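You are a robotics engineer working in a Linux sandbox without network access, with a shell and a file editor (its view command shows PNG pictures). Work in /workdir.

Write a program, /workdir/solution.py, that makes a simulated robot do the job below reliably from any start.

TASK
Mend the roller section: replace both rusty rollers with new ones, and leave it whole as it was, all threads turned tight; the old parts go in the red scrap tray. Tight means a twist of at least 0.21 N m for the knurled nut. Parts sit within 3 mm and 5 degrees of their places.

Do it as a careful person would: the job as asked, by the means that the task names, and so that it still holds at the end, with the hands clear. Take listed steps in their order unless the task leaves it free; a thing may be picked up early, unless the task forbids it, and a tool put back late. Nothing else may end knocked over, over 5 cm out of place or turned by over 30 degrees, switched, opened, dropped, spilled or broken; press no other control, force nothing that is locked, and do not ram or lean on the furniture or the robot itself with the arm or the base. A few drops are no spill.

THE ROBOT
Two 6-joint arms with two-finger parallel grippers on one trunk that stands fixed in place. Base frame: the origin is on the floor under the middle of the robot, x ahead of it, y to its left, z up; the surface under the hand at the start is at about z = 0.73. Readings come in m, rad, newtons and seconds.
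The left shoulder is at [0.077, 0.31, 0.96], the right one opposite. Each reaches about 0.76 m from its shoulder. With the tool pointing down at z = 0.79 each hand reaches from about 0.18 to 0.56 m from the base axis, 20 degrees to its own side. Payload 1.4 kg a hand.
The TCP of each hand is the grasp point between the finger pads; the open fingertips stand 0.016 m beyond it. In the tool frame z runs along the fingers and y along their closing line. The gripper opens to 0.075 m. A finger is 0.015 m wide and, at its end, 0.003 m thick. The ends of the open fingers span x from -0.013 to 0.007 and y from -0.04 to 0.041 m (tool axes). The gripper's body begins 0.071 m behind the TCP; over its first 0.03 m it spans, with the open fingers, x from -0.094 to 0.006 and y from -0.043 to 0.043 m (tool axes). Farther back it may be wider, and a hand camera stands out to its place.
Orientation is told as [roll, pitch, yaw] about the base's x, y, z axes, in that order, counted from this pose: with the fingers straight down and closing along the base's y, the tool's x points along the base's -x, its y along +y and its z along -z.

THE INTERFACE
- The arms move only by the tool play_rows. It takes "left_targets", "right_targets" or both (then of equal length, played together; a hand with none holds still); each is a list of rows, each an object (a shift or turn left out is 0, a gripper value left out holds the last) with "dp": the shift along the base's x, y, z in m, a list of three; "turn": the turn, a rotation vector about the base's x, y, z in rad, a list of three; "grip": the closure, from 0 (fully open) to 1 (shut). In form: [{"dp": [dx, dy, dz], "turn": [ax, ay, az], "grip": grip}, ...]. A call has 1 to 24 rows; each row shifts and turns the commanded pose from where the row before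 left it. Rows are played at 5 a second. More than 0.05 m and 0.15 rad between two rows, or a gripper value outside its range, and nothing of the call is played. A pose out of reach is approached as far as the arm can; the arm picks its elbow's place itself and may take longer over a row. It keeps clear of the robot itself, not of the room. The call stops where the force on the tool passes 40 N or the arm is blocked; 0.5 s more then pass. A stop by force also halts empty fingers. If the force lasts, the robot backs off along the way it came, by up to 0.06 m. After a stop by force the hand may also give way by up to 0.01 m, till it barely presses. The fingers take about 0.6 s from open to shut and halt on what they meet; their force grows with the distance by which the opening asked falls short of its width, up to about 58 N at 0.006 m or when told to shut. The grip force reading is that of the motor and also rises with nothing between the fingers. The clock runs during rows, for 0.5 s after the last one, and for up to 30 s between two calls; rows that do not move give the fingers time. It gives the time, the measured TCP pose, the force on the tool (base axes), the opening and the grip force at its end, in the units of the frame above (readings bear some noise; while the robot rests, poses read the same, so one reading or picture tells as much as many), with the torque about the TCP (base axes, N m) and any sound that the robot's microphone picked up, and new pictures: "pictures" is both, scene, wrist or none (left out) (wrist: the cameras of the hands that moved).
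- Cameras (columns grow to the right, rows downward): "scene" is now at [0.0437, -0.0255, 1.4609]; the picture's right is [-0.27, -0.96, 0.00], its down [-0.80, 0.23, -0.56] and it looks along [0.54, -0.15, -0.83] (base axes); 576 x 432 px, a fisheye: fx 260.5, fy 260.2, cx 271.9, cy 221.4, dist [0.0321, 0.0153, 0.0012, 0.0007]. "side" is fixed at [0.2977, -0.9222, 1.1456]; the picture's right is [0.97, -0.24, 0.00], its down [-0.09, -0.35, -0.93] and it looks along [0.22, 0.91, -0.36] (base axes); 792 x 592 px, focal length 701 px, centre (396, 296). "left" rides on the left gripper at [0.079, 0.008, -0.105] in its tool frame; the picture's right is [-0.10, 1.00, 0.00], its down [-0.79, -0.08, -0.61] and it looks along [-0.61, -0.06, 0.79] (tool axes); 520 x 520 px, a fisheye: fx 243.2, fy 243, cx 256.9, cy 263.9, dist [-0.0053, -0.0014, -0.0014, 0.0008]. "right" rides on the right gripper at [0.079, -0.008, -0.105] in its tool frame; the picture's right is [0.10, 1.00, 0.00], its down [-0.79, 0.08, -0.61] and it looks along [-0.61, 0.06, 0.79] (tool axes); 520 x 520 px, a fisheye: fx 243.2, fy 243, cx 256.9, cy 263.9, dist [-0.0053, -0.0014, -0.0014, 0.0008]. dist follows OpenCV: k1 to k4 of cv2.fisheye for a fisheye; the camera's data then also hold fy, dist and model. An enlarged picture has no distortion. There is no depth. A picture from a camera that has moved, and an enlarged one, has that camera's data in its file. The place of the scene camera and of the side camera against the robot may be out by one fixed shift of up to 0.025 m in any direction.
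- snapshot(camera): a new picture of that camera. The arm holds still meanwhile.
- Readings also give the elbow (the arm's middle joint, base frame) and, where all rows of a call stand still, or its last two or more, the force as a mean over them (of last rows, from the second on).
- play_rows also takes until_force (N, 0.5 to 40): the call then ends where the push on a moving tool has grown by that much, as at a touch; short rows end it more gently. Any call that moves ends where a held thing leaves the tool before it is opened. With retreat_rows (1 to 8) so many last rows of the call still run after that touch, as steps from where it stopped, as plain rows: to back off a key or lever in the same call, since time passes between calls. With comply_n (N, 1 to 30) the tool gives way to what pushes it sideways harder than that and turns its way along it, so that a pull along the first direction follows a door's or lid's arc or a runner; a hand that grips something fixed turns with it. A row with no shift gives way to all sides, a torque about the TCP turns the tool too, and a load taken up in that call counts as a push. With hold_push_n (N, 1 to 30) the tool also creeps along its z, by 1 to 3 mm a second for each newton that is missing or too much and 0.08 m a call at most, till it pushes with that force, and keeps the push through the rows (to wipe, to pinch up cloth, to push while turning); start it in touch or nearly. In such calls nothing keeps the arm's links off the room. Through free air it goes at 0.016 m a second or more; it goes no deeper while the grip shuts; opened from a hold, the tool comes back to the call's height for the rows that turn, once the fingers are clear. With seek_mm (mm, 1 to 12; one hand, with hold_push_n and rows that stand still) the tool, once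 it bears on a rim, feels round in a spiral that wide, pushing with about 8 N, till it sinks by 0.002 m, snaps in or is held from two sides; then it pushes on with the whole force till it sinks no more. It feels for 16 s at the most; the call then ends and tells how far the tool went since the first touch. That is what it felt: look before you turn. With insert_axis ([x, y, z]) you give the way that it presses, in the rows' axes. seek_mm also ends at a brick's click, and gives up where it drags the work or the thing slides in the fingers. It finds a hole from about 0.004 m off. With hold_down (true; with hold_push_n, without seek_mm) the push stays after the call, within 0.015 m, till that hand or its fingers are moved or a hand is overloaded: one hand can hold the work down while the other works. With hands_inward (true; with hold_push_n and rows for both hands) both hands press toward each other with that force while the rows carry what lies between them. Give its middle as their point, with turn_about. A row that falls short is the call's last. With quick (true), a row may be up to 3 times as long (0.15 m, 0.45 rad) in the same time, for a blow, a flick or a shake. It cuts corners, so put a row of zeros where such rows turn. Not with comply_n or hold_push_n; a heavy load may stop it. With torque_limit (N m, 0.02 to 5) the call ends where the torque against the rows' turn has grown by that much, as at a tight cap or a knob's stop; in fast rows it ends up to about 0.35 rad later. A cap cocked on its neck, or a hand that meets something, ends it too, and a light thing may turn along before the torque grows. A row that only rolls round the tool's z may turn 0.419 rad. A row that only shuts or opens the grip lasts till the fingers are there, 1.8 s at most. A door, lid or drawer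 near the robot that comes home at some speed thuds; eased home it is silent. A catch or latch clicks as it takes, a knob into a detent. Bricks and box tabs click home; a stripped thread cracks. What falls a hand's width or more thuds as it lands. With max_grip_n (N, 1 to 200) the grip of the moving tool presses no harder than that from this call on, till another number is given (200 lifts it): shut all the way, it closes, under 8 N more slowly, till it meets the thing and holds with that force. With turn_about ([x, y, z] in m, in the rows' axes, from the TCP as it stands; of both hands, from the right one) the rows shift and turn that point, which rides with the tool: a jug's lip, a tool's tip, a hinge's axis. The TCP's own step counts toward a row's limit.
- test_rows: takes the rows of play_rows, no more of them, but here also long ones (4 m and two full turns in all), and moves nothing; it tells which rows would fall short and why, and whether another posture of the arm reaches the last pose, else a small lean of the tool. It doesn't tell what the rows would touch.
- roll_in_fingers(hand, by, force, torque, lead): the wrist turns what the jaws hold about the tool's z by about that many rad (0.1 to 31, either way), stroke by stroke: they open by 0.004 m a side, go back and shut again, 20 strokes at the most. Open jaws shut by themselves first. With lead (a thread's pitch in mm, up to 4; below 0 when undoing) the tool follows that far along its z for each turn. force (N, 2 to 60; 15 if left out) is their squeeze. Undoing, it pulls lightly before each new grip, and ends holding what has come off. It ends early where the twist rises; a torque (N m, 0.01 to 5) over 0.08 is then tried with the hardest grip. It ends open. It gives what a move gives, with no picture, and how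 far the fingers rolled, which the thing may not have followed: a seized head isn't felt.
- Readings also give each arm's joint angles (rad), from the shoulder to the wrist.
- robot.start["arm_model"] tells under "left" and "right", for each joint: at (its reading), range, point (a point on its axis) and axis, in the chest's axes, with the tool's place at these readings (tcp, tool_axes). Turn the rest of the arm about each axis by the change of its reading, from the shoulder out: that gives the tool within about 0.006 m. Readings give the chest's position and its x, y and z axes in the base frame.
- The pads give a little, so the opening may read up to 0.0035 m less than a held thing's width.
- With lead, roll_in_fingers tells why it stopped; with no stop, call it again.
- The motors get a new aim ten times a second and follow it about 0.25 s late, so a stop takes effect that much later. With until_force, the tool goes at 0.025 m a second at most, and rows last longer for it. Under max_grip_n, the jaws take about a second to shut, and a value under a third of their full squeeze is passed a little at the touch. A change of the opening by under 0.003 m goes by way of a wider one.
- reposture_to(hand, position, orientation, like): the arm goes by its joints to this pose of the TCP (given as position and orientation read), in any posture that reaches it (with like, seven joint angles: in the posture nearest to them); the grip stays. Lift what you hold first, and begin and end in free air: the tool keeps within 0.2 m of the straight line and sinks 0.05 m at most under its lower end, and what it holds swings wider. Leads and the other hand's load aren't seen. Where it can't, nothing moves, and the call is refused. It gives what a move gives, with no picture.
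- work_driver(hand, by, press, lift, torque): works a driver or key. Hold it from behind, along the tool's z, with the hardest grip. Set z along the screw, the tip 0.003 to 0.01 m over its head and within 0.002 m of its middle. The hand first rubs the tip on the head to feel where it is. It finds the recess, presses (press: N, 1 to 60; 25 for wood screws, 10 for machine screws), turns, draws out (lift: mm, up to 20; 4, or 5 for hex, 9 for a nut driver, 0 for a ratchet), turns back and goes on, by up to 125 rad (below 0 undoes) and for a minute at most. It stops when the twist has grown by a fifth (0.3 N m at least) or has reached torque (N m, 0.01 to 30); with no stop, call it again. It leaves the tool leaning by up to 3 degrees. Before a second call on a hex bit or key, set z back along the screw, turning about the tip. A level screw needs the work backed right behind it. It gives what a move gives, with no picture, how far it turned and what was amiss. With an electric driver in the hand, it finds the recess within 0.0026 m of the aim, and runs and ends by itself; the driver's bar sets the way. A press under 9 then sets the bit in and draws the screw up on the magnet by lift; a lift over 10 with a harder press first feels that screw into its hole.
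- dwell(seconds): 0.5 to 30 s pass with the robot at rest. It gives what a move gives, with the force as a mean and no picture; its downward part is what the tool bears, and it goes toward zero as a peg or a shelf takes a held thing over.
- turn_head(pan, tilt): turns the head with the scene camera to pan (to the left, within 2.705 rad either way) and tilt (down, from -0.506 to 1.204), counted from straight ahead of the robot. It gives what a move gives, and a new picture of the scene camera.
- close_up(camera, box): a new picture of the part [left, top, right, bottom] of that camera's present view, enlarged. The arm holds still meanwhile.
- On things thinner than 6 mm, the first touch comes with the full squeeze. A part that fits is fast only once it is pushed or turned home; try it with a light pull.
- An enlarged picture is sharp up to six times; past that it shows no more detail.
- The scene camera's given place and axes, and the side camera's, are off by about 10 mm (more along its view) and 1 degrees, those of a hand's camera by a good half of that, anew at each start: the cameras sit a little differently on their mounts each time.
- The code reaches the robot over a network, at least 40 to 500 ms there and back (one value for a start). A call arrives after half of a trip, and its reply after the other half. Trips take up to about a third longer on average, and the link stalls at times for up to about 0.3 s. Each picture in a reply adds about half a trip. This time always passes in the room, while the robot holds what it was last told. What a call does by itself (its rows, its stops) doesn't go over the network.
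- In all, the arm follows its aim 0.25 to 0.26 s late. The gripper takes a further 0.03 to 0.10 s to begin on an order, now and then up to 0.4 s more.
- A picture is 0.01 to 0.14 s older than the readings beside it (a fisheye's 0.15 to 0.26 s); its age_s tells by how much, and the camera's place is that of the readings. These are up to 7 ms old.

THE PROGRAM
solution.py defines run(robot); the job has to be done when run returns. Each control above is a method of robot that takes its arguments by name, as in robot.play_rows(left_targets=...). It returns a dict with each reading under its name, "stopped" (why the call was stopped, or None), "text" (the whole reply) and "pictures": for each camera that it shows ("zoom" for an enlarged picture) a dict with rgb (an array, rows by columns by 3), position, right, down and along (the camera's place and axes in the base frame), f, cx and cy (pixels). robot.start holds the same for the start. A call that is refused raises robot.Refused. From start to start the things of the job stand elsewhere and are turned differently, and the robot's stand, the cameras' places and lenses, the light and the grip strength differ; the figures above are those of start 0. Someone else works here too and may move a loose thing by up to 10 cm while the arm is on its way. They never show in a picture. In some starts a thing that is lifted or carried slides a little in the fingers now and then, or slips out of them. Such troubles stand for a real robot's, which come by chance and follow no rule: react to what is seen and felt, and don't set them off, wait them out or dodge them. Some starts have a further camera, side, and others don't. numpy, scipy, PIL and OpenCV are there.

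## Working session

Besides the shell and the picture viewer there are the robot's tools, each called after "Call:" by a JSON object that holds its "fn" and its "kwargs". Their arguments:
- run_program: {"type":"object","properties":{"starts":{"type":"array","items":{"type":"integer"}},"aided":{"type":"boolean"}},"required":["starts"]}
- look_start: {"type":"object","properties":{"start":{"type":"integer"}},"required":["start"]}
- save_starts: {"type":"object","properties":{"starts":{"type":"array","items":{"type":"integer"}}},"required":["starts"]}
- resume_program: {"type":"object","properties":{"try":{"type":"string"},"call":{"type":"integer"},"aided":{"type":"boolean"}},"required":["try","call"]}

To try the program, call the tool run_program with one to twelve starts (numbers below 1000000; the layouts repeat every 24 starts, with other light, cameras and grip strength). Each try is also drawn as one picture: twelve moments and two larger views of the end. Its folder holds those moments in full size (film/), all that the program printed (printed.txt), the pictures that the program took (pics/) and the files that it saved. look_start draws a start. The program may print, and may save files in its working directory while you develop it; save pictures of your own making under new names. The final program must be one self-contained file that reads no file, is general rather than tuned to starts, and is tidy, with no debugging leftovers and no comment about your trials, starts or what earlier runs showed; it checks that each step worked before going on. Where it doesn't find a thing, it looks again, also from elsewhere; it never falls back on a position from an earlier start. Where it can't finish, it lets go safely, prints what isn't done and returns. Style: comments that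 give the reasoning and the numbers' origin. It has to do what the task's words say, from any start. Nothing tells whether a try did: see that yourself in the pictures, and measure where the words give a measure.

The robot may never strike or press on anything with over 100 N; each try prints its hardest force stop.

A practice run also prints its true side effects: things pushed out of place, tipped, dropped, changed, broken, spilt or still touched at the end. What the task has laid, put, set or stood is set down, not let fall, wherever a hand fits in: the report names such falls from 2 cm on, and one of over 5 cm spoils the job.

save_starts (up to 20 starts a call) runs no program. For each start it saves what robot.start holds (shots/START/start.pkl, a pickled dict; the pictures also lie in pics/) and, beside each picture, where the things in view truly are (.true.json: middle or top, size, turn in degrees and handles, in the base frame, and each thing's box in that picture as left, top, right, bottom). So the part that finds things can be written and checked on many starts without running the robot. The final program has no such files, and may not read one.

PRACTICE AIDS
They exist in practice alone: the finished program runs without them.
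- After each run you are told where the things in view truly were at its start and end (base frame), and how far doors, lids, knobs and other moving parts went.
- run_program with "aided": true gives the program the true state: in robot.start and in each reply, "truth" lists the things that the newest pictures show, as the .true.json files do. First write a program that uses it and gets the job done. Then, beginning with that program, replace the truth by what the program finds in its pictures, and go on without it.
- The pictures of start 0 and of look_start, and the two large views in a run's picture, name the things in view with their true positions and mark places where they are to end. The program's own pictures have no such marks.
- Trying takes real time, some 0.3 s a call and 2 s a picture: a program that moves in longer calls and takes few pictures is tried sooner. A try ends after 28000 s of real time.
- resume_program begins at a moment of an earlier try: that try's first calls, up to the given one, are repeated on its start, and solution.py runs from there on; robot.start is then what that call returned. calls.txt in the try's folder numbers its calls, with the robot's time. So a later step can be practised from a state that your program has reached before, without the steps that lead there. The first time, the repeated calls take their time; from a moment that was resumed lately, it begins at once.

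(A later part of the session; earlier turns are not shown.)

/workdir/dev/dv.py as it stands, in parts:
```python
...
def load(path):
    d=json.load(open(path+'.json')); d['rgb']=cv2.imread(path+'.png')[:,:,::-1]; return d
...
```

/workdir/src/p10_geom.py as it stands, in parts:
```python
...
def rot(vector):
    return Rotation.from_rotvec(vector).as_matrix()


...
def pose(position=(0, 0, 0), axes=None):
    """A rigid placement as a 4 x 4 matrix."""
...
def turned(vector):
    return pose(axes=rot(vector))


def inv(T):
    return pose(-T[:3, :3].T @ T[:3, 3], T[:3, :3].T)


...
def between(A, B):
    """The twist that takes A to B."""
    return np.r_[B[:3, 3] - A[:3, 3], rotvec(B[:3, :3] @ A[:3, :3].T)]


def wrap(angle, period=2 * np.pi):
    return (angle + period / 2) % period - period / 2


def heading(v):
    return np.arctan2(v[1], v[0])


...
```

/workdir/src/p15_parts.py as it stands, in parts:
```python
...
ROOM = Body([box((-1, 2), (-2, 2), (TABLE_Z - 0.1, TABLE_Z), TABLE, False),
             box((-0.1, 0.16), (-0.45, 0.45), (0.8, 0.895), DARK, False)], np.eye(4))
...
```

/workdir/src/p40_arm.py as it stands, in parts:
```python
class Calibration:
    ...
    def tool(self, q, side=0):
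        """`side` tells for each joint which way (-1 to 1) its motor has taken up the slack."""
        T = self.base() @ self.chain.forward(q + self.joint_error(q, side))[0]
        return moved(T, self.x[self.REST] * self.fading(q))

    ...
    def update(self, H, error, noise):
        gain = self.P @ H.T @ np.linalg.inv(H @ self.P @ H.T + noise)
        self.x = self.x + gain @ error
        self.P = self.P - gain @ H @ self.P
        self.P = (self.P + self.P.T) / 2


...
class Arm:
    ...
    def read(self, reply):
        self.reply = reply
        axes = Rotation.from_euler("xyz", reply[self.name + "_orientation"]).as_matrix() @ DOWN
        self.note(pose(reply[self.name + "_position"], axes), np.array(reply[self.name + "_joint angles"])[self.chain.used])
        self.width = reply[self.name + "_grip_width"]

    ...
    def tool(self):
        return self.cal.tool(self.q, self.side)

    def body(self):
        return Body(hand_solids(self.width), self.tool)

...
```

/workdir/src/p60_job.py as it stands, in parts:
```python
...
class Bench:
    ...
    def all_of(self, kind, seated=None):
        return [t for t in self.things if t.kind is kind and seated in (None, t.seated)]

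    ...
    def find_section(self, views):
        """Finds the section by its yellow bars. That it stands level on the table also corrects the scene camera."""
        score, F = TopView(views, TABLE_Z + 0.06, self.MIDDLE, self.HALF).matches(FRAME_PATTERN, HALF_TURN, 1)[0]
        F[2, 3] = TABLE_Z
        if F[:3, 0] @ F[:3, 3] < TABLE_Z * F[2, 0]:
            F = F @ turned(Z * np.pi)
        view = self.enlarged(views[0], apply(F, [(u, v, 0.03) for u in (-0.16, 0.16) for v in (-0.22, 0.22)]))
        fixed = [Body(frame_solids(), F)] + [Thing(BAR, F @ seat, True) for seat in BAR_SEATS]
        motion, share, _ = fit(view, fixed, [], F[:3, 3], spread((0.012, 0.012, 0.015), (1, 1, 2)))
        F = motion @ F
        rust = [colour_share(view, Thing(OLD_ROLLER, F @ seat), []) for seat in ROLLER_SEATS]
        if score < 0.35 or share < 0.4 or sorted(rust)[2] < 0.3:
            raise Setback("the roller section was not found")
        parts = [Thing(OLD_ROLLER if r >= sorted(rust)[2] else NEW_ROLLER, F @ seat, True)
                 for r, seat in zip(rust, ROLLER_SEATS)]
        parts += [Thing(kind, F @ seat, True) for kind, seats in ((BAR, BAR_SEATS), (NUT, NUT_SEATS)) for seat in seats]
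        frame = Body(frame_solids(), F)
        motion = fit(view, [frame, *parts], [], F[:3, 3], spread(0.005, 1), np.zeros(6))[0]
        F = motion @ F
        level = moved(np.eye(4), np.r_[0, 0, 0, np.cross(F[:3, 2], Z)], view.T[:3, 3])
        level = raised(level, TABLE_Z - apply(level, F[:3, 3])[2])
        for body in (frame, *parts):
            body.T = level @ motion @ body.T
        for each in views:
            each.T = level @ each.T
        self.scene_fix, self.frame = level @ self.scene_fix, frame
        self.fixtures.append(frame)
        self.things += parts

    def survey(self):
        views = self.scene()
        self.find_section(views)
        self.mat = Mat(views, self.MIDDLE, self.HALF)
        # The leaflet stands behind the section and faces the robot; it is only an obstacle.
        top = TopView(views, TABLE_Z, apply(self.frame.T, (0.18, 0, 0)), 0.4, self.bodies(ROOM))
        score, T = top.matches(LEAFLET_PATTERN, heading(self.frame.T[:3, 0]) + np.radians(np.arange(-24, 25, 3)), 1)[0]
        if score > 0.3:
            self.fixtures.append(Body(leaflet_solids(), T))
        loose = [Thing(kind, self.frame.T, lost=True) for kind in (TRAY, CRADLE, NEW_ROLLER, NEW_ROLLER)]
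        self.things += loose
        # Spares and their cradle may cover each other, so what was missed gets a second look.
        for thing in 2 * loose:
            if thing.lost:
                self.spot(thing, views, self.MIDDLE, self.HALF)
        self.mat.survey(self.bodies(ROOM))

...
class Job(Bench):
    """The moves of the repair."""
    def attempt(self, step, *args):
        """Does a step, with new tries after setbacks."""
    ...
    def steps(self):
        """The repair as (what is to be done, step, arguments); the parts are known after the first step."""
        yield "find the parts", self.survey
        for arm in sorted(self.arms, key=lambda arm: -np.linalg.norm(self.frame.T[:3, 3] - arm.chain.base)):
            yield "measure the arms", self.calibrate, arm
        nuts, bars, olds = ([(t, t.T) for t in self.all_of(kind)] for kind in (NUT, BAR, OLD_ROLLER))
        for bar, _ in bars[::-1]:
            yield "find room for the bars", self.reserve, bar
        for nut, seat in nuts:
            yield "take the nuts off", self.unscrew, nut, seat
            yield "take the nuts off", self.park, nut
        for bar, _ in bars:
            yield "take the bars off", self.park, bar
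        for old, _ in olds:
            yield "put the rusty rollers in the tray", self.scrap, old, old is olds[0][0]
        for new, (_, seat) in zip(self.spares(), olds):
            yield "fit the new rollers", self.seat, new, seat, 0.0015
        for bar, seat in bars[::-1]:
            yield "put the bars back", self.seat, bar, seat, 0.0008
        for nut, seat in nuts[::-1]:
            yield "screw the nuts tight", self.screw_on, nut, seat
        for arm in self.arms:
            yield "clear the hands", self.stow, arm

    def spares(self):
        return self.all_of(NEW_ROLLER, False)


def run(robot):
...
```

```bash
cd /workdir; mkdir -p old/dev0; mv dev/p10_geom.py dev/p15_parts.py dev/p20_fit.py dev/p30_kin.py dev/p40_arm.py dev/e1.py dev/e2.py dev/e3.py dev/base0.py dev/kin0.py dev/x_base.py dev/dv.py old/dev0/ 
python3 - <<'E'
import re
p='/workdir/src/p60_job.py'; s=open(p).read()
s=s.replace('''        for body in (frame, *parts):
            body.T = level @ motion @ body.T
''','''        for body in (frame, *parts):
            body.home = body.T = level @ motion @ body.T
''')
s=s.replace('''        self.things += loose
''','''        self.things += loose
        self.spares = loose[2:]
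''')
s=s.replace('''([(t, t.T) for t in self.all_of(kind)] for kind''','''([(t, t.home) for t in self.all_of(kind)] for kind''')
s=s.replace("zip(self.spares(), olds)","zip(self.spares, olds)")
s=s.replace('''
    def spares(self):
        return self.all_of(NEW_ROLLER, False)
''','')
open(p,'w').write(s)
E
cat > dev/x_pick.py <<'E'


import pickle, io, os, time, json, traceback
np.set_printoptions(precision=2,suppress=True,linewidth=200)
def mm(t): return np.r_[t[:3]*1e3,np.degrees(t[3:])]
_G=globals()
_NAMED={id(v):k for k,v in list(_G.items()) if isinstance(v,(Kind,Grip)) or v is ROOM}
_NAMED.update({id(v.solids):k+'.solids' for k,v in list(_G.items()) if isinstance(v,Kind)})
class Pk(pickle.Pickler):
    light=False
    def persistent_id(s,o):
        if isinstance(o,type) and _G.get(o.__name__) is o and o.__module__==Job.__module__: return o.__name__
        if id(o) in _NAMED: return _NAMED[id(o)]
        if type(o).__name__=='Spy': return 'ROBOT'
        if s.light and isinstance(o,(Mat,View)): return 'None'
class Un(pickle.Unpickler):
    robot=None
    def persistent_load(s,k): return s.robot if k=='ROBOT' else eval(k,_G)
def dumps(o,light=True):
    f=io.BytesIO(); p=Pk(f,4); p.light=light; p.dump(o); return f.getvalue()
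def loads(b,robot=None):
    u=Un(io.BytesIO(b)); u.robot=robot; return u.load()
def stream(path):
    with open(path,'rb') as f:
        while True:
            try: yield pickle.load(f)
            except (EOFError,pickle.UnpicklingError): return
E
cat > dev/x_tail.py <<'E'


OUT=open('out.txt','w'); CALLS=open('calls.pkl','wb'); STATES=open('states.pkl','wb')
class S: n=0; t=0; job=None; truth=[]; F=None; tag=''; cpu=time.process_time(); last={}
def P(*a): print('[%d %.0f]'%(S.n,S.t),*a,file=OUT); OUT.flush()
class Spy:
    def __init__(s,r): s._r=r; s.start=r.start; s.Refused=r.Refused
    def __getattr__(s,name):
        def f(**k):
            r=getattr(s._r,name)(**k); S.n+=1; S.t=r.get('time',S.t)
            if r.get('truth'): S.truth=r['truth']
            if 'left_position' in r: S.last=r
            pickle.dump(dict(n=S.n,name=name,tag=S.tag,args=k,r={a:b for a,b in r.items() if a!='pictures'},pics={c:{a:(b if a!='rgb' else cv2.imencode('.png',b)[1]) for a,b in p.items()} for c,p in r.get('pictures',{}).items()}),CALLS); CALLS.flush()
            odd=[a for a in r if a not in s.start and a not in('stopped','truth','pictures','text') and 'mean' not in a]
            if r.get('stopped') or odd: P('   !',name,r.get('stopped'),[(a,r[a]) for a in odd])
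            return r
        return f
def state(what,**k): pickle.dump(dict(n=S.n,what=what,job=dumps(S.job),**k),STATES); STATES.flush()
TN={'nut':'knurled nut','bar':'guide bar','rusty roller':'rusty roller','new roller':'steel roller','scrap tray':'red scrap tray','cradle':'roller cradle'}
def inF(T):
    A=inv(S.job.frame.T)@T; return np.r_[A[:3,3]*1e3,np.degrees(wrap(heading(A[:3,0]),np.pi)),np.degrees(np.arcsin(A[2,0]))].round(1)
def terr(thing):
    if S.F is None:
        b=[t for t in S.truth if t['name']=='guide bar']
        if len(b)==2 and all(t.seated for t in S.job.all_of(BAR)):
            c=np.mean([t['centre'] for t in b],0); F=pose((c[0],c[1],0.73),rot(Z*np.radians(b[0]['yaw']+90)))
            S.F=F if F[:3,0]@S.job.frame.T[:3,0]>0 else F@turned(Z*np.pi)
        if S.F is None: return ''
    T=S.F@inv(S.job.frame.T)@thing.T
    c=[t for t in S.truth if t['name']==TN[thing.kind.name] and 'centre' in t]
    if not c: return ''
    t=min(c,key=lambda t:np.linalg.norm(T[:3,3]-t['centre']))
    return 'err %s yaw %.1f tilt(true) %.1f'%(((T[:3,3]-t['centre'])@S.F[:3,:3]*1e3).round(1),np.degrees(wrap(heading(T[:3,0])-np.radians(t['yaw']+90),np.pi)) if thing.kind is not NUT else 0,t.get('tilt',0))
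def hook(cls,name):
    def deco(g):
        f=getattr(cls,name); setattr(cls,name,lambda *a,**k:g(f,*a,**k))
    return deco
_fit=fit
def fit(*a,**k):
    r=_fit(*a,**k); S.share=r[1]; return r
@hook(Bench,'look')
def _(f,s,arm,*a,**k):
    state('look',arm=arm.name); T=arm.tool; v=f(s,arm,*a,**k)
    P('  look',arm.name[0],'placed %.2f'%S.share if v.placed else 'unplaced %.2f'%S.share,mm(between(T,arm.tool)).round(1)); return v
@hook(Bench,'locate')
def _(f,s,arm,t,*a,**k):
    T=t.T; r=f(s,arm,t,*a,**k); P('  locate',t.kind.name,'%.2f'%S.share,inF(t.T),'moved',mm(between(T,t.T)).round(1),terr(t)); state('located',arm=arm.name); return r
@hook(Bench,'check_grasp')
def _(f,s,arm,*a,**k):
    g=arm.grasp; r=f(s,arm,*a,**k); P('  grasp',arm.held.kind.name,'%.2f'%S.share,'w %.1f'%(arm.width*1e3),inF(arm.held.T),'slid',mm(between(g,arm.grasp)).round(1),terr(arm.held)); state('grasp',arm=arm.name); return r
@hook(Bench,'survey')
def _(f,s):
    f(s); P(' frame',s.frame.T[:3,3]*1e3,np.degrees(heading(s.frame.T[:3,0])).round(1),'leaflet',[inF(b.T) for b in s.fixtures[2:]])
    for t in s.things:
        if not t.seated: P('  ',t.kind.name,'LOST' if t.lost else inF(t.T),terr(t))
@hook(Bench,'search')
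def _(f,s,t): P(' SEARCH',t.kind.name); f(s,t); P(' found',inF(t.T),terr(t))
@hook(Job,'plan')
def _(f,s,thing,goals,costs):
    r=f(s,thing,goals,costs); H=inv(thing.T)@r[1]
    P(' plan %s[%s off%.0f p%.0f t%.0f%s]'%(thing.kind.name,r[0].name[0],H[0,3]*1e3,np.degrees(np.arcsin(r[1][:3,2]@thing.T[:3,0])),np.degrees(np.arcsin(r[1][2,1])),'' if r[2] is goals else ' VIA')); return r
@hook(Job,'reach')
def _(f,s,arm,thing,T):
    b=thing.T; r=f(s,arm,thing,T)
    P(' reach',r,mm(between(thing.T@inv(b)@T,arm.tool)).round(1) if r else ''); return r
@hook(Job,'lower')
def _(f,s,arm,*a,**k):
    r=f(s,arm,*a,**k); P(' lower',None if r is None else (mm(between(r,arm.held.T)).round(1)),'F',arm.reply[arm.name+'_contact_force']); return r
@hook(Job,'turning')
def _(f,s,*a):
    w=f(s,*a); P(' turn[%s lean%.0f win%.0f]'%(w.arm.name[0],np.degrees(np.arccos(-w.grasp[2,2])),np.degrees(w.last-w.first))); return w
@hook(Wrench,'stroke')
def _(f,s,*a,**k):
    r=f(s,*a,**k); n=s.arm.name; rp=s.arm.reply
    P('  stroke',np.round(r,2),'w %.1f'%(s.arm.width*1e3),'G',rp[n+'_gripper_force'],'Tz',rp[n+'_torque'][2],'F',rp[n+'_contact_force'],'at',(((s.arm.tool@inv(s.grasp))[:3,3]-s.centre)*1e3).round(1)); return r
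@hook(Job,'recover')
def _(f,s,*a):
    P('SETBACK',sys.exc_info()[1]); return f(s,*a)
import sys
def run(robot):
    r=Spy(robot); first=0; S.truth=robot.start.get('truth',[])
    cfg=json.load(open('/workdir/dev/cfg.json'))
    if robot.start.get('time',1)==0 and 'arm_model' in robot.start and not cfg.get('resume'): job=Job(r)
    else:
        run_,first=cfg['resume']; c=[c for c in stream(f'/workdir/runs/{run_}/check.pkl') if c['step']==first][0]
        job=loads(c['job'],r); S.n,S.t,S.F=c['n'],c['t'],c['F']
        if job.mat is None and first>0: job.mat=loads(open(f'/workdir/runs/{run_}/mat.pkl','rb').read())
    S.job=job; CK=open('check.pkl','wb')
    try:
        for i,(task,*step) in enumerate(job.steps()):
            if i<first: continue
            if i>=cfg.get('until',99): break
            if job.mat and not os.path.exists('mat.pkl'):
                v,job.mat.views=job.mat.views,None; open('mat.pkl','wb').write(dumps(job.mat,False)); job.mat.views=v
            pickle.dump(dict(step=i,n=S.n,t=S.t,F=S.F,job=dumps(job)),CK); CK.flush()
            S.tag=task; P('STEP',i,step[0].__name__,*[a.kind.name for a in step[1:] if isinstance(a,Thing)],'cpu %.0f'%(time.process_time()-S.cpu))
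            job.attempt(*step)
        if 'extra' in _G: extra(job)
        P('DONE')
    except GiveUp as e: P('GIVEUP',task,e); print('GIVEUP',task,e)
    except Exception: P(traceback.format_exc()); print('EXC')
E
cat > dev/mk.sh <<'E'
#!/bin/bash
# mk.sh 'json cfg' [extra files] : dev build ; mk.sh final : clean build
cd /workdir; parts=$(for p in p10_geom p20_fit p15_parts p17_grip p25_find p30_kin p40_arm p50_plan p55_nut p60_job; do echo src/$p.py; done)
if [ "$1" = final ]; then cat $parts > solution.py; else echo "${1:-{\}}" > dev/cfg.json; shift; cat $parts dev/x_pick.py dev/x_tail.py "$@" > solution.py; fi
python3 -c "compile(open('solution.py').read(),'s','exec')"; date
E
dev/mk.sh '{}'; cat dev/cfg.json
python3 -c "
import pickle
d=pickle.load(open('shots/0/start.pkl','rb')); print(list(d))
import json,glob
print(open(glob.glob('shots/0/pics/*scene*.true.json')[0]).read()[:1500])"
```

```text
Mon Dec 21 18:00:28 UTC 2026
{}
['stopped', 'text', 'time', 'left_position', 'left_orientation', 'left_contact_force', 'left_torque', 'left_grip_width', 'left_gripper_force', 'left_joint angles', 'left_elbow', 'right_position', 'right_orientation', 'right_contact_force', 'right_torque', 'right_grip_width', 'right_gripper_force', 'right_joint angles', 'right_elbow', 'chest position', 'chest axes', 'head pan, tilt', 'pictures', 'arm_model']
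{"time_s": 0.0, "things": [{"name": "steel roller", "centre": [0.521, 0.363, 0.75], "size": [0.04, 0.2, 0.04], "yaw": -90.0, "tilt": 0, "foot_top_z": [0.73, 0.77], "box": [119, 225, 135, 277]}, {"name": "steel roller", "centre": [0.495, -0.055, 0.774], "size": [0.04, 0.2, 0.04], "yaw": -90.0, "tilt": 0, "foot_top_z": [0.754, 0.794], "box": [236, 198, 258, 250]}, {"name": "steel roller", "centre": [0.502, 0.174, 0.758], "size": [0.04, 0.2, 0.04], "yaw": -125.0, "tilt": 0, "foot_top_z": [0.738, 0.778], "box": [160, 214, 196, 268]}, {"name": "steel roller", "centre": [0.495, -0.195, 0.774], "size": [0.04, 0.2, 0.04], "yaw": -90.0, "tilt": 0, "foot_top_z": [0.754, 0.794], "box": [277, 188, 304, 237]}, {"name": "guide bar", "centre": [0.402, -0.09, 0.789], "size": [0.32, 0.016, 0.018], "yaw": -90.0, "tilt": 0, "foot_top_z": [0.78, 0.798], "box": [211, 224, 318, 259]}, {"name": "guide bar", "centre": [0.588, -0.09, 0.789], "size": [0.32, 0.016, 0.018], "yaw": -90.0, "tilt": 0, "foot_top_z": [0.78, 0.798], "box": [203, 181, 298, 209]}, {"name": "knurled nut", "centre": [0.402, -0.09, 0.808], "size": [0.03, 0.03, 0.021], "yaw": -90.0, "tilt": 0, "foot_top_z": [0.798, 0.819], "box": [260, 231, 271, 244]}, {"name": "knurled nut", "centre": [0.588, -0.09, 0.808], "size": [0.03, 0.03, 0.021], "yaw": -90.0, "tilt": 0, "foot_top_z": [0.798, 0.819], "box": [245, 185, 255, 194]}, {"name": "rusty roller", "centre": [0.495, 0.015, 0.774], "size": [0.04, 0.2, 0.04], "yaw": -90.0, "tilt": 0, "fo
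```

Call:
{"fn": "run_program", "kwargs": {"starts": [1,0,4,10], "aided": true}}

```text
start 1: the program ran to its end; ended at 492 s after 185 calls; force stops 0; side effects: none; picture: runs/010_start1/film.png
truly, at the start (base frame, m): steel roller middle [0.324, 0.208, 0.758], turned -98.0 degrees; steel roller middle [0.395, -0.155, 0.774], turned -90.0 degrees; steel roller middle [0.518, 0.042, 0.75], turned 126.0 degrees; steel roller middle [0.395, -0.295, 0.774], turned -90.0 degrees; guide bar middle [0.302, -0.19, 0.789], turned -90.0 degrees; guide bar middle [0.488, -0.19, 0.789], turned -90.0 degrees; knurled nut middle [0.302, -0.19, 0.808], turned -90.0 degrees; knurled nut middle [0.488, -0.19, 0.808], turned -90.0 degrees; rusty roller middle [0.395, -0.085, 0.774], turned -90.0 degrees; rusty roller middle [0.395, -0.225, 0.774], turned -90.0 degrees; red scrap tray top [0.365, -0.525, 0.733], turned -90.0 degrees; roller cradle middle [0.319, 0.172, 0.74], turned -98.0 degrees; scrap tray middle [0.365, -0.525, 0.752], turned -90.0 degrees; leaflet middle [0.707, -0.303, 0.863], turned -87.0 degrees
truly, at the end (base frame, m): steel roller middle [0.324, 0.208, 0.758], turned -98.0 degrees; steel roller middle [0.395, -0.155, 0.774], turned -90.0 degrees; steel roller middle [0.518, 0.042, 0.75], turned 126.0 degrees; steel roller middle [0.395, -0.295, 0.774], turned -90.0 degrees; guide bar middle [0.246, -0.177, 0.739], turned -90.0 degrees; guide bar middle [0.537, -0.206, 0.739], turned -90.0 degrees; knurled nut middle [0.323, 0.036, 0.74], turned 120.0 degrees; knurled nut middle [0.385, 0.026, 0.74], turned 59.0 degrees; rusty roller middle [0.395, -0.085, 0.774], turned -90.0 degrees; rusty roller middle [0.296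, -0.55, 0.779], turned 180.0 degrees; red scrap tray top [0.365, -0.525, 0.733], turned -90.0 degrees; scrap tray middle [0.365, -0.525, 0.752], turned -90.0 degrees; spare reflector middle [0.345, 0.635, 0.739], turned 10.0 degrees; brown mailer right front ear middle [0.213, 0.835, 0.731], turned to -0.0 degrees (shut 90.0, open 0.0); brown mailer right inner wall middle [0.31, 0.761, 0.731], turned to 0.0 degrees (shut 90.0, open 0.0); brown mailer right wall top middle [0.31, 0.795, 0.731], turned to 0.0 degrees (shut 90.0, open 0.0)
truly, parts that move: brown mailer right outer wall turns from 90 (shut) to 0 (open) degrees: 0 at the start, 0 to 0 on the way, 0 at the end; brown mailer right front ear turns from 90 (shut) to 0 (open) degrees: -0 at the start, -0 to -0 on the way, -0 at the end; brown mailer front wall turns from 90 (shut) to 0 (open) degrees: 0 at the start, 0 to 0 on the way, 0 at the end; brown mailer right inner wall turns from 90 (shut) to 0 (open) degrees: 0 at the start, 0 to 0 on the way, 0 at the end; brown mailer right wall top turns from 90 (shut) to 0 (open) degrees: 0 at the start, 0 to 0 on the way, 0 at the end
GIVEUP put the rusty rollers in the tray the rusty roller does not show in the fingers as it should

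start 0: the program ran to its end; ended at 512 s after 167 calls; force stops 1, the hardest at 40 N; side effects: none; picture: runs/010_start0/film.png
truly, at the start (base frame, m): steel roller middle [0.521, 0.363, 0.75], turned -90.0 degrees; steel roller middle [0.495, -0.055, 0.774], turned -90.0 degrees; steel roller middle [0.502, 0.174, 0.758], turned -125.0 degrees; steel roller middle [0.495, -0.195, 0.774], turned -90.0 degrees; guide bar middle [0.402, -0.09, 0.789], turned -90.0 degrees; guide bar middle [0.588, -0.09, 0.789], turned -90.0 degrees; knurled nut middle [0.402, -0.09, 0.808], turned -90.0 degrees; knurled nut middle [0.588, -0.09, 0.808], turned -90.0 degrees; rusty roller middle [0.495, 0.015, 0.774], turned -90.0 degrees; rusty roller middle [0.495, -0.125, 0.774], turned -90.0 degrees; red scrap tray top [0.465, -0.425, 0.733], turned -90.0 degrees; scrap tray middle [0.465, -0.425, 0.752], turned -90.0 degrees; spare reflector middle [0.445, 0.735, 0.739], turned 10.0 degrees; roller cradle middle [0.523, 0.204, 0.74], turned -125.0 degrees; leaflet middle [0.747, -0.168, 0.863], turned -82.0 degrees
truly, at the end (base frame, m): steel roller middle [0.521, 0.363, 0.75], turned -90.0 degrees; steel roller middle [0.495, -0.055, 0.774], turned -90.0 degrees; steel roller middle [0.502, 0.174, 0.758], turned -125.0 degrees; steel roller middle [0.495, -0.195, 0.774], turned -90.0 degrees; guide bar middle [0.402, -0.09, 0.789], turned -90.0 degrees; guide bar middle [0.588, -0.09, 0.789], turned -90.0 degrees; knurled nut middle [0.299, -0.037, 0.74], turned -132.0 degrees; knurled nut middle [0.565, -0.1, 0.744], turned -121.0 degrees; rusty roller middle [0.495, 0.015, 0.774], turned -90.0 degrees; rusty roller middle [0.495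, -0.125, 0.774], turned -90.0 degrees; red scrap tray top [0.465, -0.425, 0.733], turned -90.0 degrees; leaflet middle [0.747, -0.168, 0.863], turned -82.0 degrees; scrap tray middle [0.465, -0.425, 0.752], turned -90.0 degrees; roller cradle middle [0.523, 0.204, 0.74], turned -125.0 degrees; spare reflector middle [0.445, 0.735, 0.739], turned 10.0 degrees
truly, parts that move: brown mailer right front ear turns from 90 (shut) to 0 (open) degrees: -0 at the start, -0 to -0 on the way, -0 at the end; brown mailer right inner wall turns from 90 (shut) to 0 (open) degrees: 0 at the start, 0 to 0 on the way, 0 at the end; brown mailer right wall top turns from 90 (shut) to 0 (open) degrees: 0 at the start, 0 to 0 on the way, 0 at the end
GIVEUP take the nuts off the fingers lost the nut

start 4: the program ran to its end; ended at 342 s after 108 calls; force stops 0; side effects: none; picture: runs/010_start4/film.png
truly, at the start (base frame, m): steel roller middle [0.436, 0.271, 0.75], turned -73.0 degrees; steel roller middle [0.545, -0.105, 0.774], turned -90.0 degrees; steel roller middle [0.417, 0.061, 0.75], turned 93.0 degrees; steel roller middle [0.545, -0.245, 0.774], turned -90.0 degrees; guide bar middle [0.452, -0.14, 0.789], turned -90.0 degrees; guide bar middle [0.638, -0.14, 0.789], turned -90.0 degrees; knurled nut middle [0.452, -0.14, 0.808], turned -90.0 degrees; knurled nut middle [0.638, -0.14, 0.808], turned -90.0 degrees; rusty roller middle [0.545, -0.035, 0.774], turned -90.0 degrees; rusty roller middle [0.545, -0.175, 0.774], turned -90.0 degrees; red scrap tray top [0.515, -0.475, 0.733], turned -90.0 degrees; roller cradle middle [0.515, 0.18, 0.74], turned -90.0 degrees; scrap tray middle [0.515, -0.475, 0.752], turned -90.0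 degrees
truly, at the end (base frame, m): steel roller middle [0.436, 0.271, 0.75], turned -73.0 degrees; steel roller middle [0.545, -0.105, 0.774], turned -90.0 degrees; steel roller middle [0.417, 0.061, 0.75], turned 93.0 degrees; steel roller middle [0.545, -0.245, 0.774], turned -90.0 degrees; guide bar middle [0.452, -0.14, 0.789], turned -90.0 degrees; guide bar middle [0.638, -0.14, 0.789], turned -90.0 degrees; knurled nut middle [0.583, -0.15, 0.743], turned 2.0 degrees; knurled nut middle [0.638, -0.14, 0.808], turned -90.0 degrees; rusty roller middle [0.545, -0.035, 0.774], turned -90.0 degrees; rusty roller middle [0.545, -0.175, 0.774], turned -90.0 degrees; red scrap tray top [0.515, -0.475, 0.733], turned -90.0 degrees; scrap tray middle [0.515, -0.475, 0.752], turned -90.0 degrees; roller cradle middle [0.515, 0.18, 0.74], turned -90.0 degrees; leaflet middle [0.82, -0.116, 0.863], turned -80.0 degrees
truly, parts that move: brown mailer right inner wall turns from 90 (shut) to 0 (open) degrees: 0 at the start, 0 to 0 on the way, 0 at the end; brown mailer right wall top turns from 90 (shut) to 0 (open) degrees: 0 at the start, 0 to 0 on the way, 0 at the end; brown mailer right front ear turns from 90 (shut) to 0 (open) degrees: -0 at the start, -0 to -0 on the way, -0 at the end; brown mailer right outer wall turns from 90 (shut) to 0 (open) degrees: 0 at the start, 0 to 0 on the way, 0 at the end
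GIVEUP take the nuts off the fingers lost the nut

start 10: the program ran to its end; ended at 238 s after 76 calls; force stops 0; side effects: rr knob0 is still touched; picture: runs/010_start10/film.png
truly, at the start (base frame, m): steel roller middle [0.455, 0.591, 0.75], turned -139.0 degrees; steel roller middle [0.424, 0.417, 0.774], turned -45.0 degrees; steel roller middle [0.266, 0.354, 0.75], turned -127.0 degrees; steel roller middle [0.523, 0.318, 0.774], turned -45.0 degrees; guide bar middle [0.383, 0.327, 0.789], turned -45.0 degrees; guide bar middle [0.515, 0.458, 0.789], turned -45.0 degrees; knurled nut middle [0.383, 0.327, 0.808], turned -45.0 degrees; knurled nut middle [0.515, 0.458, 0.808], turned -45.0 degrees; rusty roller middle [0.375, 0.467, 0.774], turned -45.0 degrees; rusty roller middle [0.474, 0.368, 0.774], turned -45.0 degrees; red scrap tray top [0.665, 0.134, 0.733], turned -45.0 degrees; roller cradle middle [0.202, 0.598, 0.74], turned -45.0 degrees; leaflet middle [0.685, 0.598, 0.863], turned -39.0 degrees
truly, at the end (base frame, m): steel roller middle [0.455, 0.591, 0.75], turned -139.0 degrees; steel roller middle [0.424, 0.417, 0.774], turned -45.0 degrees; steel roller middle [0.266, 0.354, 0.75], turned -127.0 degrees; steel roller middle [0.523, 0.318, 0.774], turned -45.0 degrees; guide bar middle [0.383, 0.327, 0.789], turned -45.0 degrees; guide bar middle [0.515, 0.458, 0.789], turned -45.0 degrees; knurled nut middle [0.414, 0.223, 0.807], turned -80.0 degrees; knurled nut middle [0.515, 0.458, 0.808], turned -45.0 degrees; rusty roller middle [0.375, 0.467, 0.774], turned -45.0 degrees; rusty roller middle [0.474, 0.368, 0.774], turned -45.0 degrees; red scrap tray top [0.665, 0.134, 0.733], turned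 -45.0 degrees; scrap tray middle [0.665, 0.134, 0.752], turned -45.0 degrees; roller cradle middle [0.202, 0.598, 0.74], turned -45.0 degrees; leaflet middle [0.685, 0.598, 0.863], turned -39.0 degrees
GIVEUP take the nuts off the nut does not show in the fingers as it should
```

```bash
cd /workdir; ls runs/010_start1; cut -c1-170 runs/010_start1/out.txt | head -150
```

```text
calls.pkl
calls.txt
check.pkl
film
film.png
mat.pkl
out.txt
pics
printed.txt
solution.py
states.pkl
[0 0] STEP 0 <lambda> cpu 0
[1 5]    ! play_rows None [("right joints allow a turn about the tool's z of", [2.094, -2.094])]
[2 10]    ! play_rows None [("left joints allow a turn about the tool's z of", [2.269, -1.92])]
[3 13]    ! play_rows None [("left joints allow a turn about the tool's z of", [2.094, -2.094])]
[5 14]    ! close_up None [('2.57 times; it has an f, cx and cy of its own', '')]
[6 14]    ! close_up None [('2.68 times; it has an f, cx and cy of its own', '')]
[7 14]    ! close_up None [('2.17 times; it has an f, cx and cy of its own', '')]
[8 14]    ! close_up None [('3.35 times; it has an f, cx and cy of its own', '')]
[8 14]  frame [ 395.48 -205.18  730.  ] -1.9 leaflet [array([ 216.8, -126.3,    0. ,    3. ,    0. ])]
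[8 14]    scrap tray [ -69.3 -381.6    0.1  -89.9    0. ] 
[8 14]    cradle [-75.6 362.9   0.3  -8.4  -0. ] 
[8 14]    new roller [123.5 232.7  20.   35.7  -1. ] err [0.5 0.7 0. ] yaw -0.3 tilt(true) 0.0
[8 14]    new roller [-69.9 399.2  28.   -8.1   1.1] err [1.1 1.2 0. ] yaw -0.1 tilt(true) 0.0
[8 14] STEP 1 calibrate cpu 11
[9 32]    ! play_rows None [("left joints allow a turn about the tool's z of", [2.094, -2.094])]
[10 35]    ! play_rows None [("left joints allow a turn about the tool's z of", [2.094, -2.094])]
[11 35]    ! snapshot None [('taken', '')]
[11 35]   look l placed 0.82 [ -4.1 -21.9   0.5  -1.2  -2.9  -1.3]
[12 39]    ! play_rows None [("left joints allow a turn about the tool's z of", [2.967, -1.047])]
[13 39]    ! snapshot None [('taken', '')]
[13 39]   look l placed 0.95 [ 3.  -0.5  0.8 -0.5 -0.7  0.3]
[14 44]    ! play_rows None [("left joints allow a turn about the tool's z of", [1.047, -3.142])]
[15 44]    ! snapshot None [('taken', '')]
[15 44]   look l placed 0.87 [ 0.5  1.  -0.3  0.  -0.2  0.1]
[15 44] STEP 2 calibrate cpu 13
[16 50]    ! play_rows None [("left joints allow a turn about the tool's z of", [1.745, -2.443])]
[17 54]    ! play_rows None [("left joints allow a turn about the tool's z of", [2.094, -2.094])]
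[18 59]    ! play_rows None [("right joints allow a turn about the tool's z of", [2.094, -2.094])]
[19 60]    ! play_rows None [("right joints allow a turn about the tool's z of", [2.094, -2.094])]
[20 60]    ! snapshot None [('taken', '')]
[20 60]   look r placed 0.65 [  0.2 -13.7   0.3  -0.9  -0.6   0.4]
[21 64]    ! play_rows None [("right joints allow a turn about the tool's z of", [2.967, -1.222])]
[22 64]    ! snapshot None [('taken', '')]
[22 64]   look r placed 0.98 [ 1.3 -0.5 -0.3 -0.  -0.5 -0.1]
[23 69]    ! play_rows None [("right joints allow a turn about the tool's z of", [1.222, -2.967])]
[24 69]    ! snapshot None [('taken', '')]
[24 69]   look r placed 0.87 [-0.3 -0.1 -0.3 -0.1 -0.1 -0.1]
[24 69] STEP 3 reserve bar cpu 15
[24 69] STEP 4 reserve bar cpu 17
[24 69] STEP 5 unscrew nut cpu 18
[24 69]  turn[r lean0 win240]
[25 76]    ! play_rows None [("right joints allow a turn about the tool's z of", [2.094, -2.094])]
[26 76]    ! snapshot None [('taken', '')]
[26 76]   look r placed 0.96 [ 0.4  1.   0.6 -0.  -0.1 -0.1]
[27 80]    ! play_rows None [("right joints allow a turn about the tool's z of", [2.094, -2.094])]
[27 80]  reach True [ 0.1  1.  -0.2 -0.1  0.   0.1]
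[28 82]    ! play_rows None [("right joints allow a turn about the tool's z of", [0.0, -4.189])]
[29 87]    ! play_rows None [("right joints allow a turn about the tool's z of", [4.189, 0.0])]
[29 87]   stroke 0.66 w 28.8 G 22.8 Tz -0.07 F [1.8, 1.3, -1.9] at [ 0.8 -2.2  0.7]
[30 91]    ! play_rows None [("right joints allow a turn about the tool's z of", [0.0, -4.189])]
[31 95]    ! play_rows None [("right joints allow a turn about the tool's z of", [4.189, 0.0])]
[31 95]   stroke 0.66 w 27.5 G 9.2 Tz -0.05 F [1.6, 2.4, -0.7] at [ 1.1 -2.9  1.6]
[32 99]    ! play_rows None [("right joints allow a turn about the tool's z of", [0.0, -4.189])]
[33 103]    ! play_rows None [("right joints allow a turn about the tool's z of", [4.189, 0.0])]
[33 103]   stroke 0.66 w 28.7 G 15.9 Tz -0.05 F [1.3, 1.4, 0.1] at [ 0.7 -2.6  3. ]
[34 108]    ! play_rows None [("right joints allow a turn about the tool's z of", [0.0, -4.189])]
[35 112]    ! play_rows None [("right joints allow a turn about the tool's z of", [4.189, 0.0])]
[35 112]   stroke 0.66 w 29.0 G 22.8 Tz -0.12 F [2.9, 2.0, -1.5] at [ 1.1 -2.9  3.3]
[36 116]    ! play_rows None [("right joints allow a turn about the tool's z of", [0.0, -4.189])]
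[37 120]    ! play_rows None [("right joints allow a turn about the tool's z of", [4.189, 0.0])]
[37 120]   stroke 0.66 w 28.0 G 10.6 Tz -0.09 F [2.2, 1.5, -1.6] at [ 1.1 -3.   5.1]
[38 124]    ! play_rows None [("right joints allow a turn about the tool's z of", [0.0, -4.189])]
[39 128]    ! play_rows None [("right joints allow a turn about the tool's z of", [4.189, 0.0])]
[39 128]   stroke 0.66 w 28.3 G 13.0 Tz -0.02 F [2.9, 1.4, -0.2] at [ 1.1 -2.8  6.2]
[40 132]    ! play_rows None [("right joints allow a turn about the tool's z of", [0.0, -4.189])]
[41 137]    ! play_rows None [("right joints allow a turn about the tool's z of", [4.189, 0.0])]
[41 137]   stroke 0.66 w 29.3 G 22.6 Tz -0.04 F [1.8, 3.4, -1.1] at [ 1.1 -2.7  6.3]
[42 141]    ! play_rows None [("right joints allow a turn about the tool's z of", [0.0, -4.189])]
[43 145]    ! play_rows None [("right joints allow a turn about the tool's z of", [4.189, 0.0])]
[43 145]   stroke 0.66 w 28.4 G 16.2 Tz -0.09 F [2.9, 3.3, -0.5] at [ 1.2 -2.5  8. ]
[44 149]    ! play_rows None [("right joints allow a turn about the tool's z of", [0.0, -4.189])]
[45 154]    ! play_rows None [("right joints allow a turn about the tool's z of", [4.189, 0.0])]
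[45 154]   stroke 0.66 w 27.5 G 7.4 Tz -0.05 F [1.4, 2.0, -1.4] at [ 0.1 -1.9  8.5]
[46 158]    ! play_rows None [("right joints allow a turn about the tool's z of", [0.0, -4.189])]
[47 162]    ! play_rows None [("right joints allow a turn about the tool's z of", [4.189, 0.0])]
[47 162]   stroke 0.66 w 29.0 G 17.3 Tz -0.04 F [2.9, 1.3, 0.3] at [-0.1 -2.7  9.3]
[48 164]    ! play_rows None [("right joints allow a turn about the tool's z of", [4.189, 0.0])]
[49 165]    ! play_rows None [("right joints allow a turn about the tool's z of", [4.189, 0.0])]
[50 165]    ! snapshot None [('taken', '')]
[50 165]   look r placed 0.97 [ 0.4  1.1  0.7  0.  -0.2  0.2]
[50 165]   grasp nut 0.53 w 28.6 [-93.8  -2.6 109.1 -36.4  -0.8] slid [ 0.5  0.3  0.3 -0.   0.4 -0. ] err [ 0.2 -1.6  5.1] yaw 0.0 tilt(true) 1.0
[50 165] STEP 6 park nut cpu 20
[51 171]    ! play_rows None [("right joints allow a turn about the tool's z of", [3.316, -0.698])]
[52 171]    ! snapshot None [('taken', '')]
[52 171]   look r placed 0.80 [-4.4 -0.4 -3.1 -0.   0.2  0.1]
[52 171]   grasp nut 0.53 w 28.6 [-78.4 226.6  30.4 -51.8   0.2] slid [ 0.2 -0.1  0.3  0.   0.4  0. ] err [-2.4 -1.4  3.4] yaw 0.0 tilt(true) 1.0
[53 173]    ! play_rows None [("right joints allow a turn about the tool's z of", [3.316, -0.698])]
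[54 174]    ! play_rows None [("right joints allow a turn about the tool's z of", [3.316, -0.698])]
[54 174]  lower [-1.2  0.6 -0.5  0.2  0.  -0.3] F [-3.4, -4.0, 4.9]
[55 176]    ! play_rows None [("right joints allow a turn about the tool's z of", [3.316, -0.698])]
[56 178]    ! play_rows None [("right joints allow a turn about the tool's z of", [3.316, -0.698])]
[57 178]    ! snapshot None [('taken', '')]
[57 178]   look r placed 0.82 [ 1.6 -1.5 -1.3 -0.1 -0.   0. ]
[57 178]   locate nut 0.82 [-74.9 226.   12.6 -51.6   0.2] moved [ 2.  -0.5 -0.9  0.  -0.  -0. ] err [-2.9  0.   2.6] yaw 0.0 tilt(true) 0.0
[57 178] STEP 7 unscrew nut cpu 21
[57 178]  turn[r lean0 win235]
[58 184]    ! play_rows None [("right joints allow a turn about the tool's z of", [2.094, -2.094])]
[59 187]    ! play_rows None [("right joints allow a turn about the tool's z of", [2.094, -2.094])]
[60 187]    ! snapshot None [('taken', '')]
[60 187]   look r placed 0.99 [ 1.   1.2  1.   0.1 -0.1  0.1]
[61 190]    ! play_rows None [("right joints allow a turn about the tool's z of", [2.094, -2.094])]
[62 193]    ! play_rows None [("right joints allow a turn about the tool's z of", [2.094, -2.094])]
[63 195]    ! play_rows None [("right joints allow a turn about the tool's z of", [2.094, -2.094])]
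[64 198]    ! play_rows None [("right joints allow a turn about the tool's z of", [2.094, -2.094])]
[64 198]  reach True [-2.  -0.3 -2.7 -0.1  0.4 -0.2]
[65 201]    ! play_rows None [("right joints allow a turn about the tool's z of", [0.0, -4.189])]
[66 205]    ! play_rows None [("right joints allow a turn about the tool's z of", [4.189, 0.0])]
[66 205]   stroke 0.65 w 28.7 G 16.1 Tz -0.1 F [3.9, 2.7, 0.7] at [ 1.  -2.   3.6]
[67 209]    ! play_rows None [("right joints allow a turn about the tool's z of", [0.0, -4.189])]
[68 213]    ! play_rows None [("right joints allow a turn about the tool's z of", [4.189, 0.0])]
[68 213]   stroke 0.65 w 27.6 G 7.1 Tz -0.07 F [3.5, 1.8, -0.9] at [ 0.8 -1.8  3.6]
[69 218]    ! play_rows None [("right joints allow a turn about the tool's z of", [0.0, -4.189])]
[70 222]    ! play_rows None [("right joints allow a turn about the tool's z of", [4.189, 0.0])]
[70 222]   stroke 0.65 w 27.6 G 11.3 Tz -0.1 F [2.4, 1.5, -0.9] at [ 1.3 -1.8  4.1]
[71 226]    ! play_rows None [("right joints allow a turn about the tool's z of", [0.0, -4.189])]
[72 230]    ! play_rows None [("right joints allow a turn about the tool's z of", [4.189, 0.0])]
[72 230]   stroke 0.65 w 28.1 G 15.6 Tz -0.07 F [2.8, 1.9, -1.0] at [ 1.  -1.6  4.9]
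[73 234]    ! play_rows None [("right joints allow a turn about the tool's z of", [0.0, -4.189])]
[74 239]    ! play_rows None [("right joints allow a turn about the tool's z of", [4.189, 0.0])]
[74 239]   stroke 0.65 w 28.8 G 21.6 Tz -0.07 F [4.1, 1.8, -0.7] at [ 2.  -2.9  6. ]
[75 243]    ! play_rows None [("right joints allow a turn about the tool's z of", [0.0, -4.189])]
[76 247]    ! play_rows None [("right joints allow a turn about the tool's z of", [4.189, 0.0])]
[76 247]   stroke 0.65 w 29.2 G 22.3 Tz -0.09 F [4.5, 1.8, -1.1] at [ 2.2 -3.   6.7]
[77 251]    ! play_rows None [("right joints allow a turn about the tool's z of", [0.0, -4.189])]
[78 256]    ! play_rows None [("right joints allow a turn about the tool's z of", [4.189, 0.0])]
[78 256]   stroke 0.65 w 28.2 G 16.6 Tz -0.07 F [3.8, 1.5, -1.0] at [ 1.5 -2.8  6.8]
[79 260]    ! play_rows None [("right joints allow a turn about the tool's z of", [0.0, -4.189])]
[80 264]    ! play_rows None [("right joints allow a turn about the tool's z of", [4.189, 0.0])]
[80 264]   stroke 0.65 w 27.9 G 5.6 Tz -0.05 F [3.1, 0.8, -0.4] at [ 2.5 -2.8  8.7]
[81 268]    ! play_rows None [("right joints allow a turn about the tool's z of", [0.0, -4.189])]
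[82 273]    ! play_rows None [("right joints allow a turn about the tool's z of", [4.189, 0.0])]
[82 273]   stroke 0.65 w 27.4 G 11.1 Tz -0.06 F [3.7, 2.0, -0.7] at [ 2.  -3.3  9. ]
[83 277]    ! play_rows None [("right joints allow a turn about the tool's z of", [0.0, -4.189])]
[84 281]    ! play_rows None [("right joints allow a turn about the tool's z of", [4.189, 0.0])]
[84 281]   stroke 0.65 w 28.5 G 15.8 Tz -0.03 F [4.0, 1.0, -0.6] at [ 1.4 -2.1  9.4]
[85 283]    ! play_rows None [("right joints allow a turn about the tool's z of", [4.189, 0.0])]
[86 284]    ! play_rows None [("right joints allow a turn about the tool's z of", [4.189, 0.0])]
[87 284]    ! snapshot None [('taken', '')]
[87 284]   look r placed 0.95 [-0.7 -0.7  0.4 -0.2  0.1  0.1]
[87 284]   grasp nut 0.48 w 27.5 [ 94.6  -2.3 108.8 -46.1  -0.5] slid [ 0.1  0.2  0.2 -0.   0.3 -0. ] err [ 0.6 -3.3  4.8] yaw 0.0 tilt(true) 1.0
[87 284] STEP 8 park nut cpu 23
[88 290]    ! play_rows None [("right joints allow a turn about the tool's z of", [3.316, -0.698])]
[89 290]    ! snapshot None [('taken', '')]
[89 290]   look r placed 0.72 [ 1.9  0.2  0.7 -0.1 -0.2  0.1]
[89 290]   grasp nut 0.55 w 27.5 [ -8.9 215.6  29.2 -61.    0.1] slid [-0.2 -0.   0.1  0.   0.3 -0. ] err [ 0.1 -1.4  5.2] yaw 0.0 tilt(true) 0.0
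[90 292]    ! play_rows None [("right joints allow a turn about the tool's z of", [3.316, -0.873])]
[91 294]    ! play_rows None [("right joints allow a turn about the tool's z of", [3.316, -0.873])]
[91 294]  lower [-0.9  0.8  1.3 -0.1  0.3  0.3] F [0.4, 2.4, 9.5]
[92 295]    ! play_rows None [("right joints allow a turn about the tool's z of", [3.316, -0.698])]
[93 298]    ! play_rows None [("right joints allow a turn about the tool's z of", [3.316, -0.698])]
```

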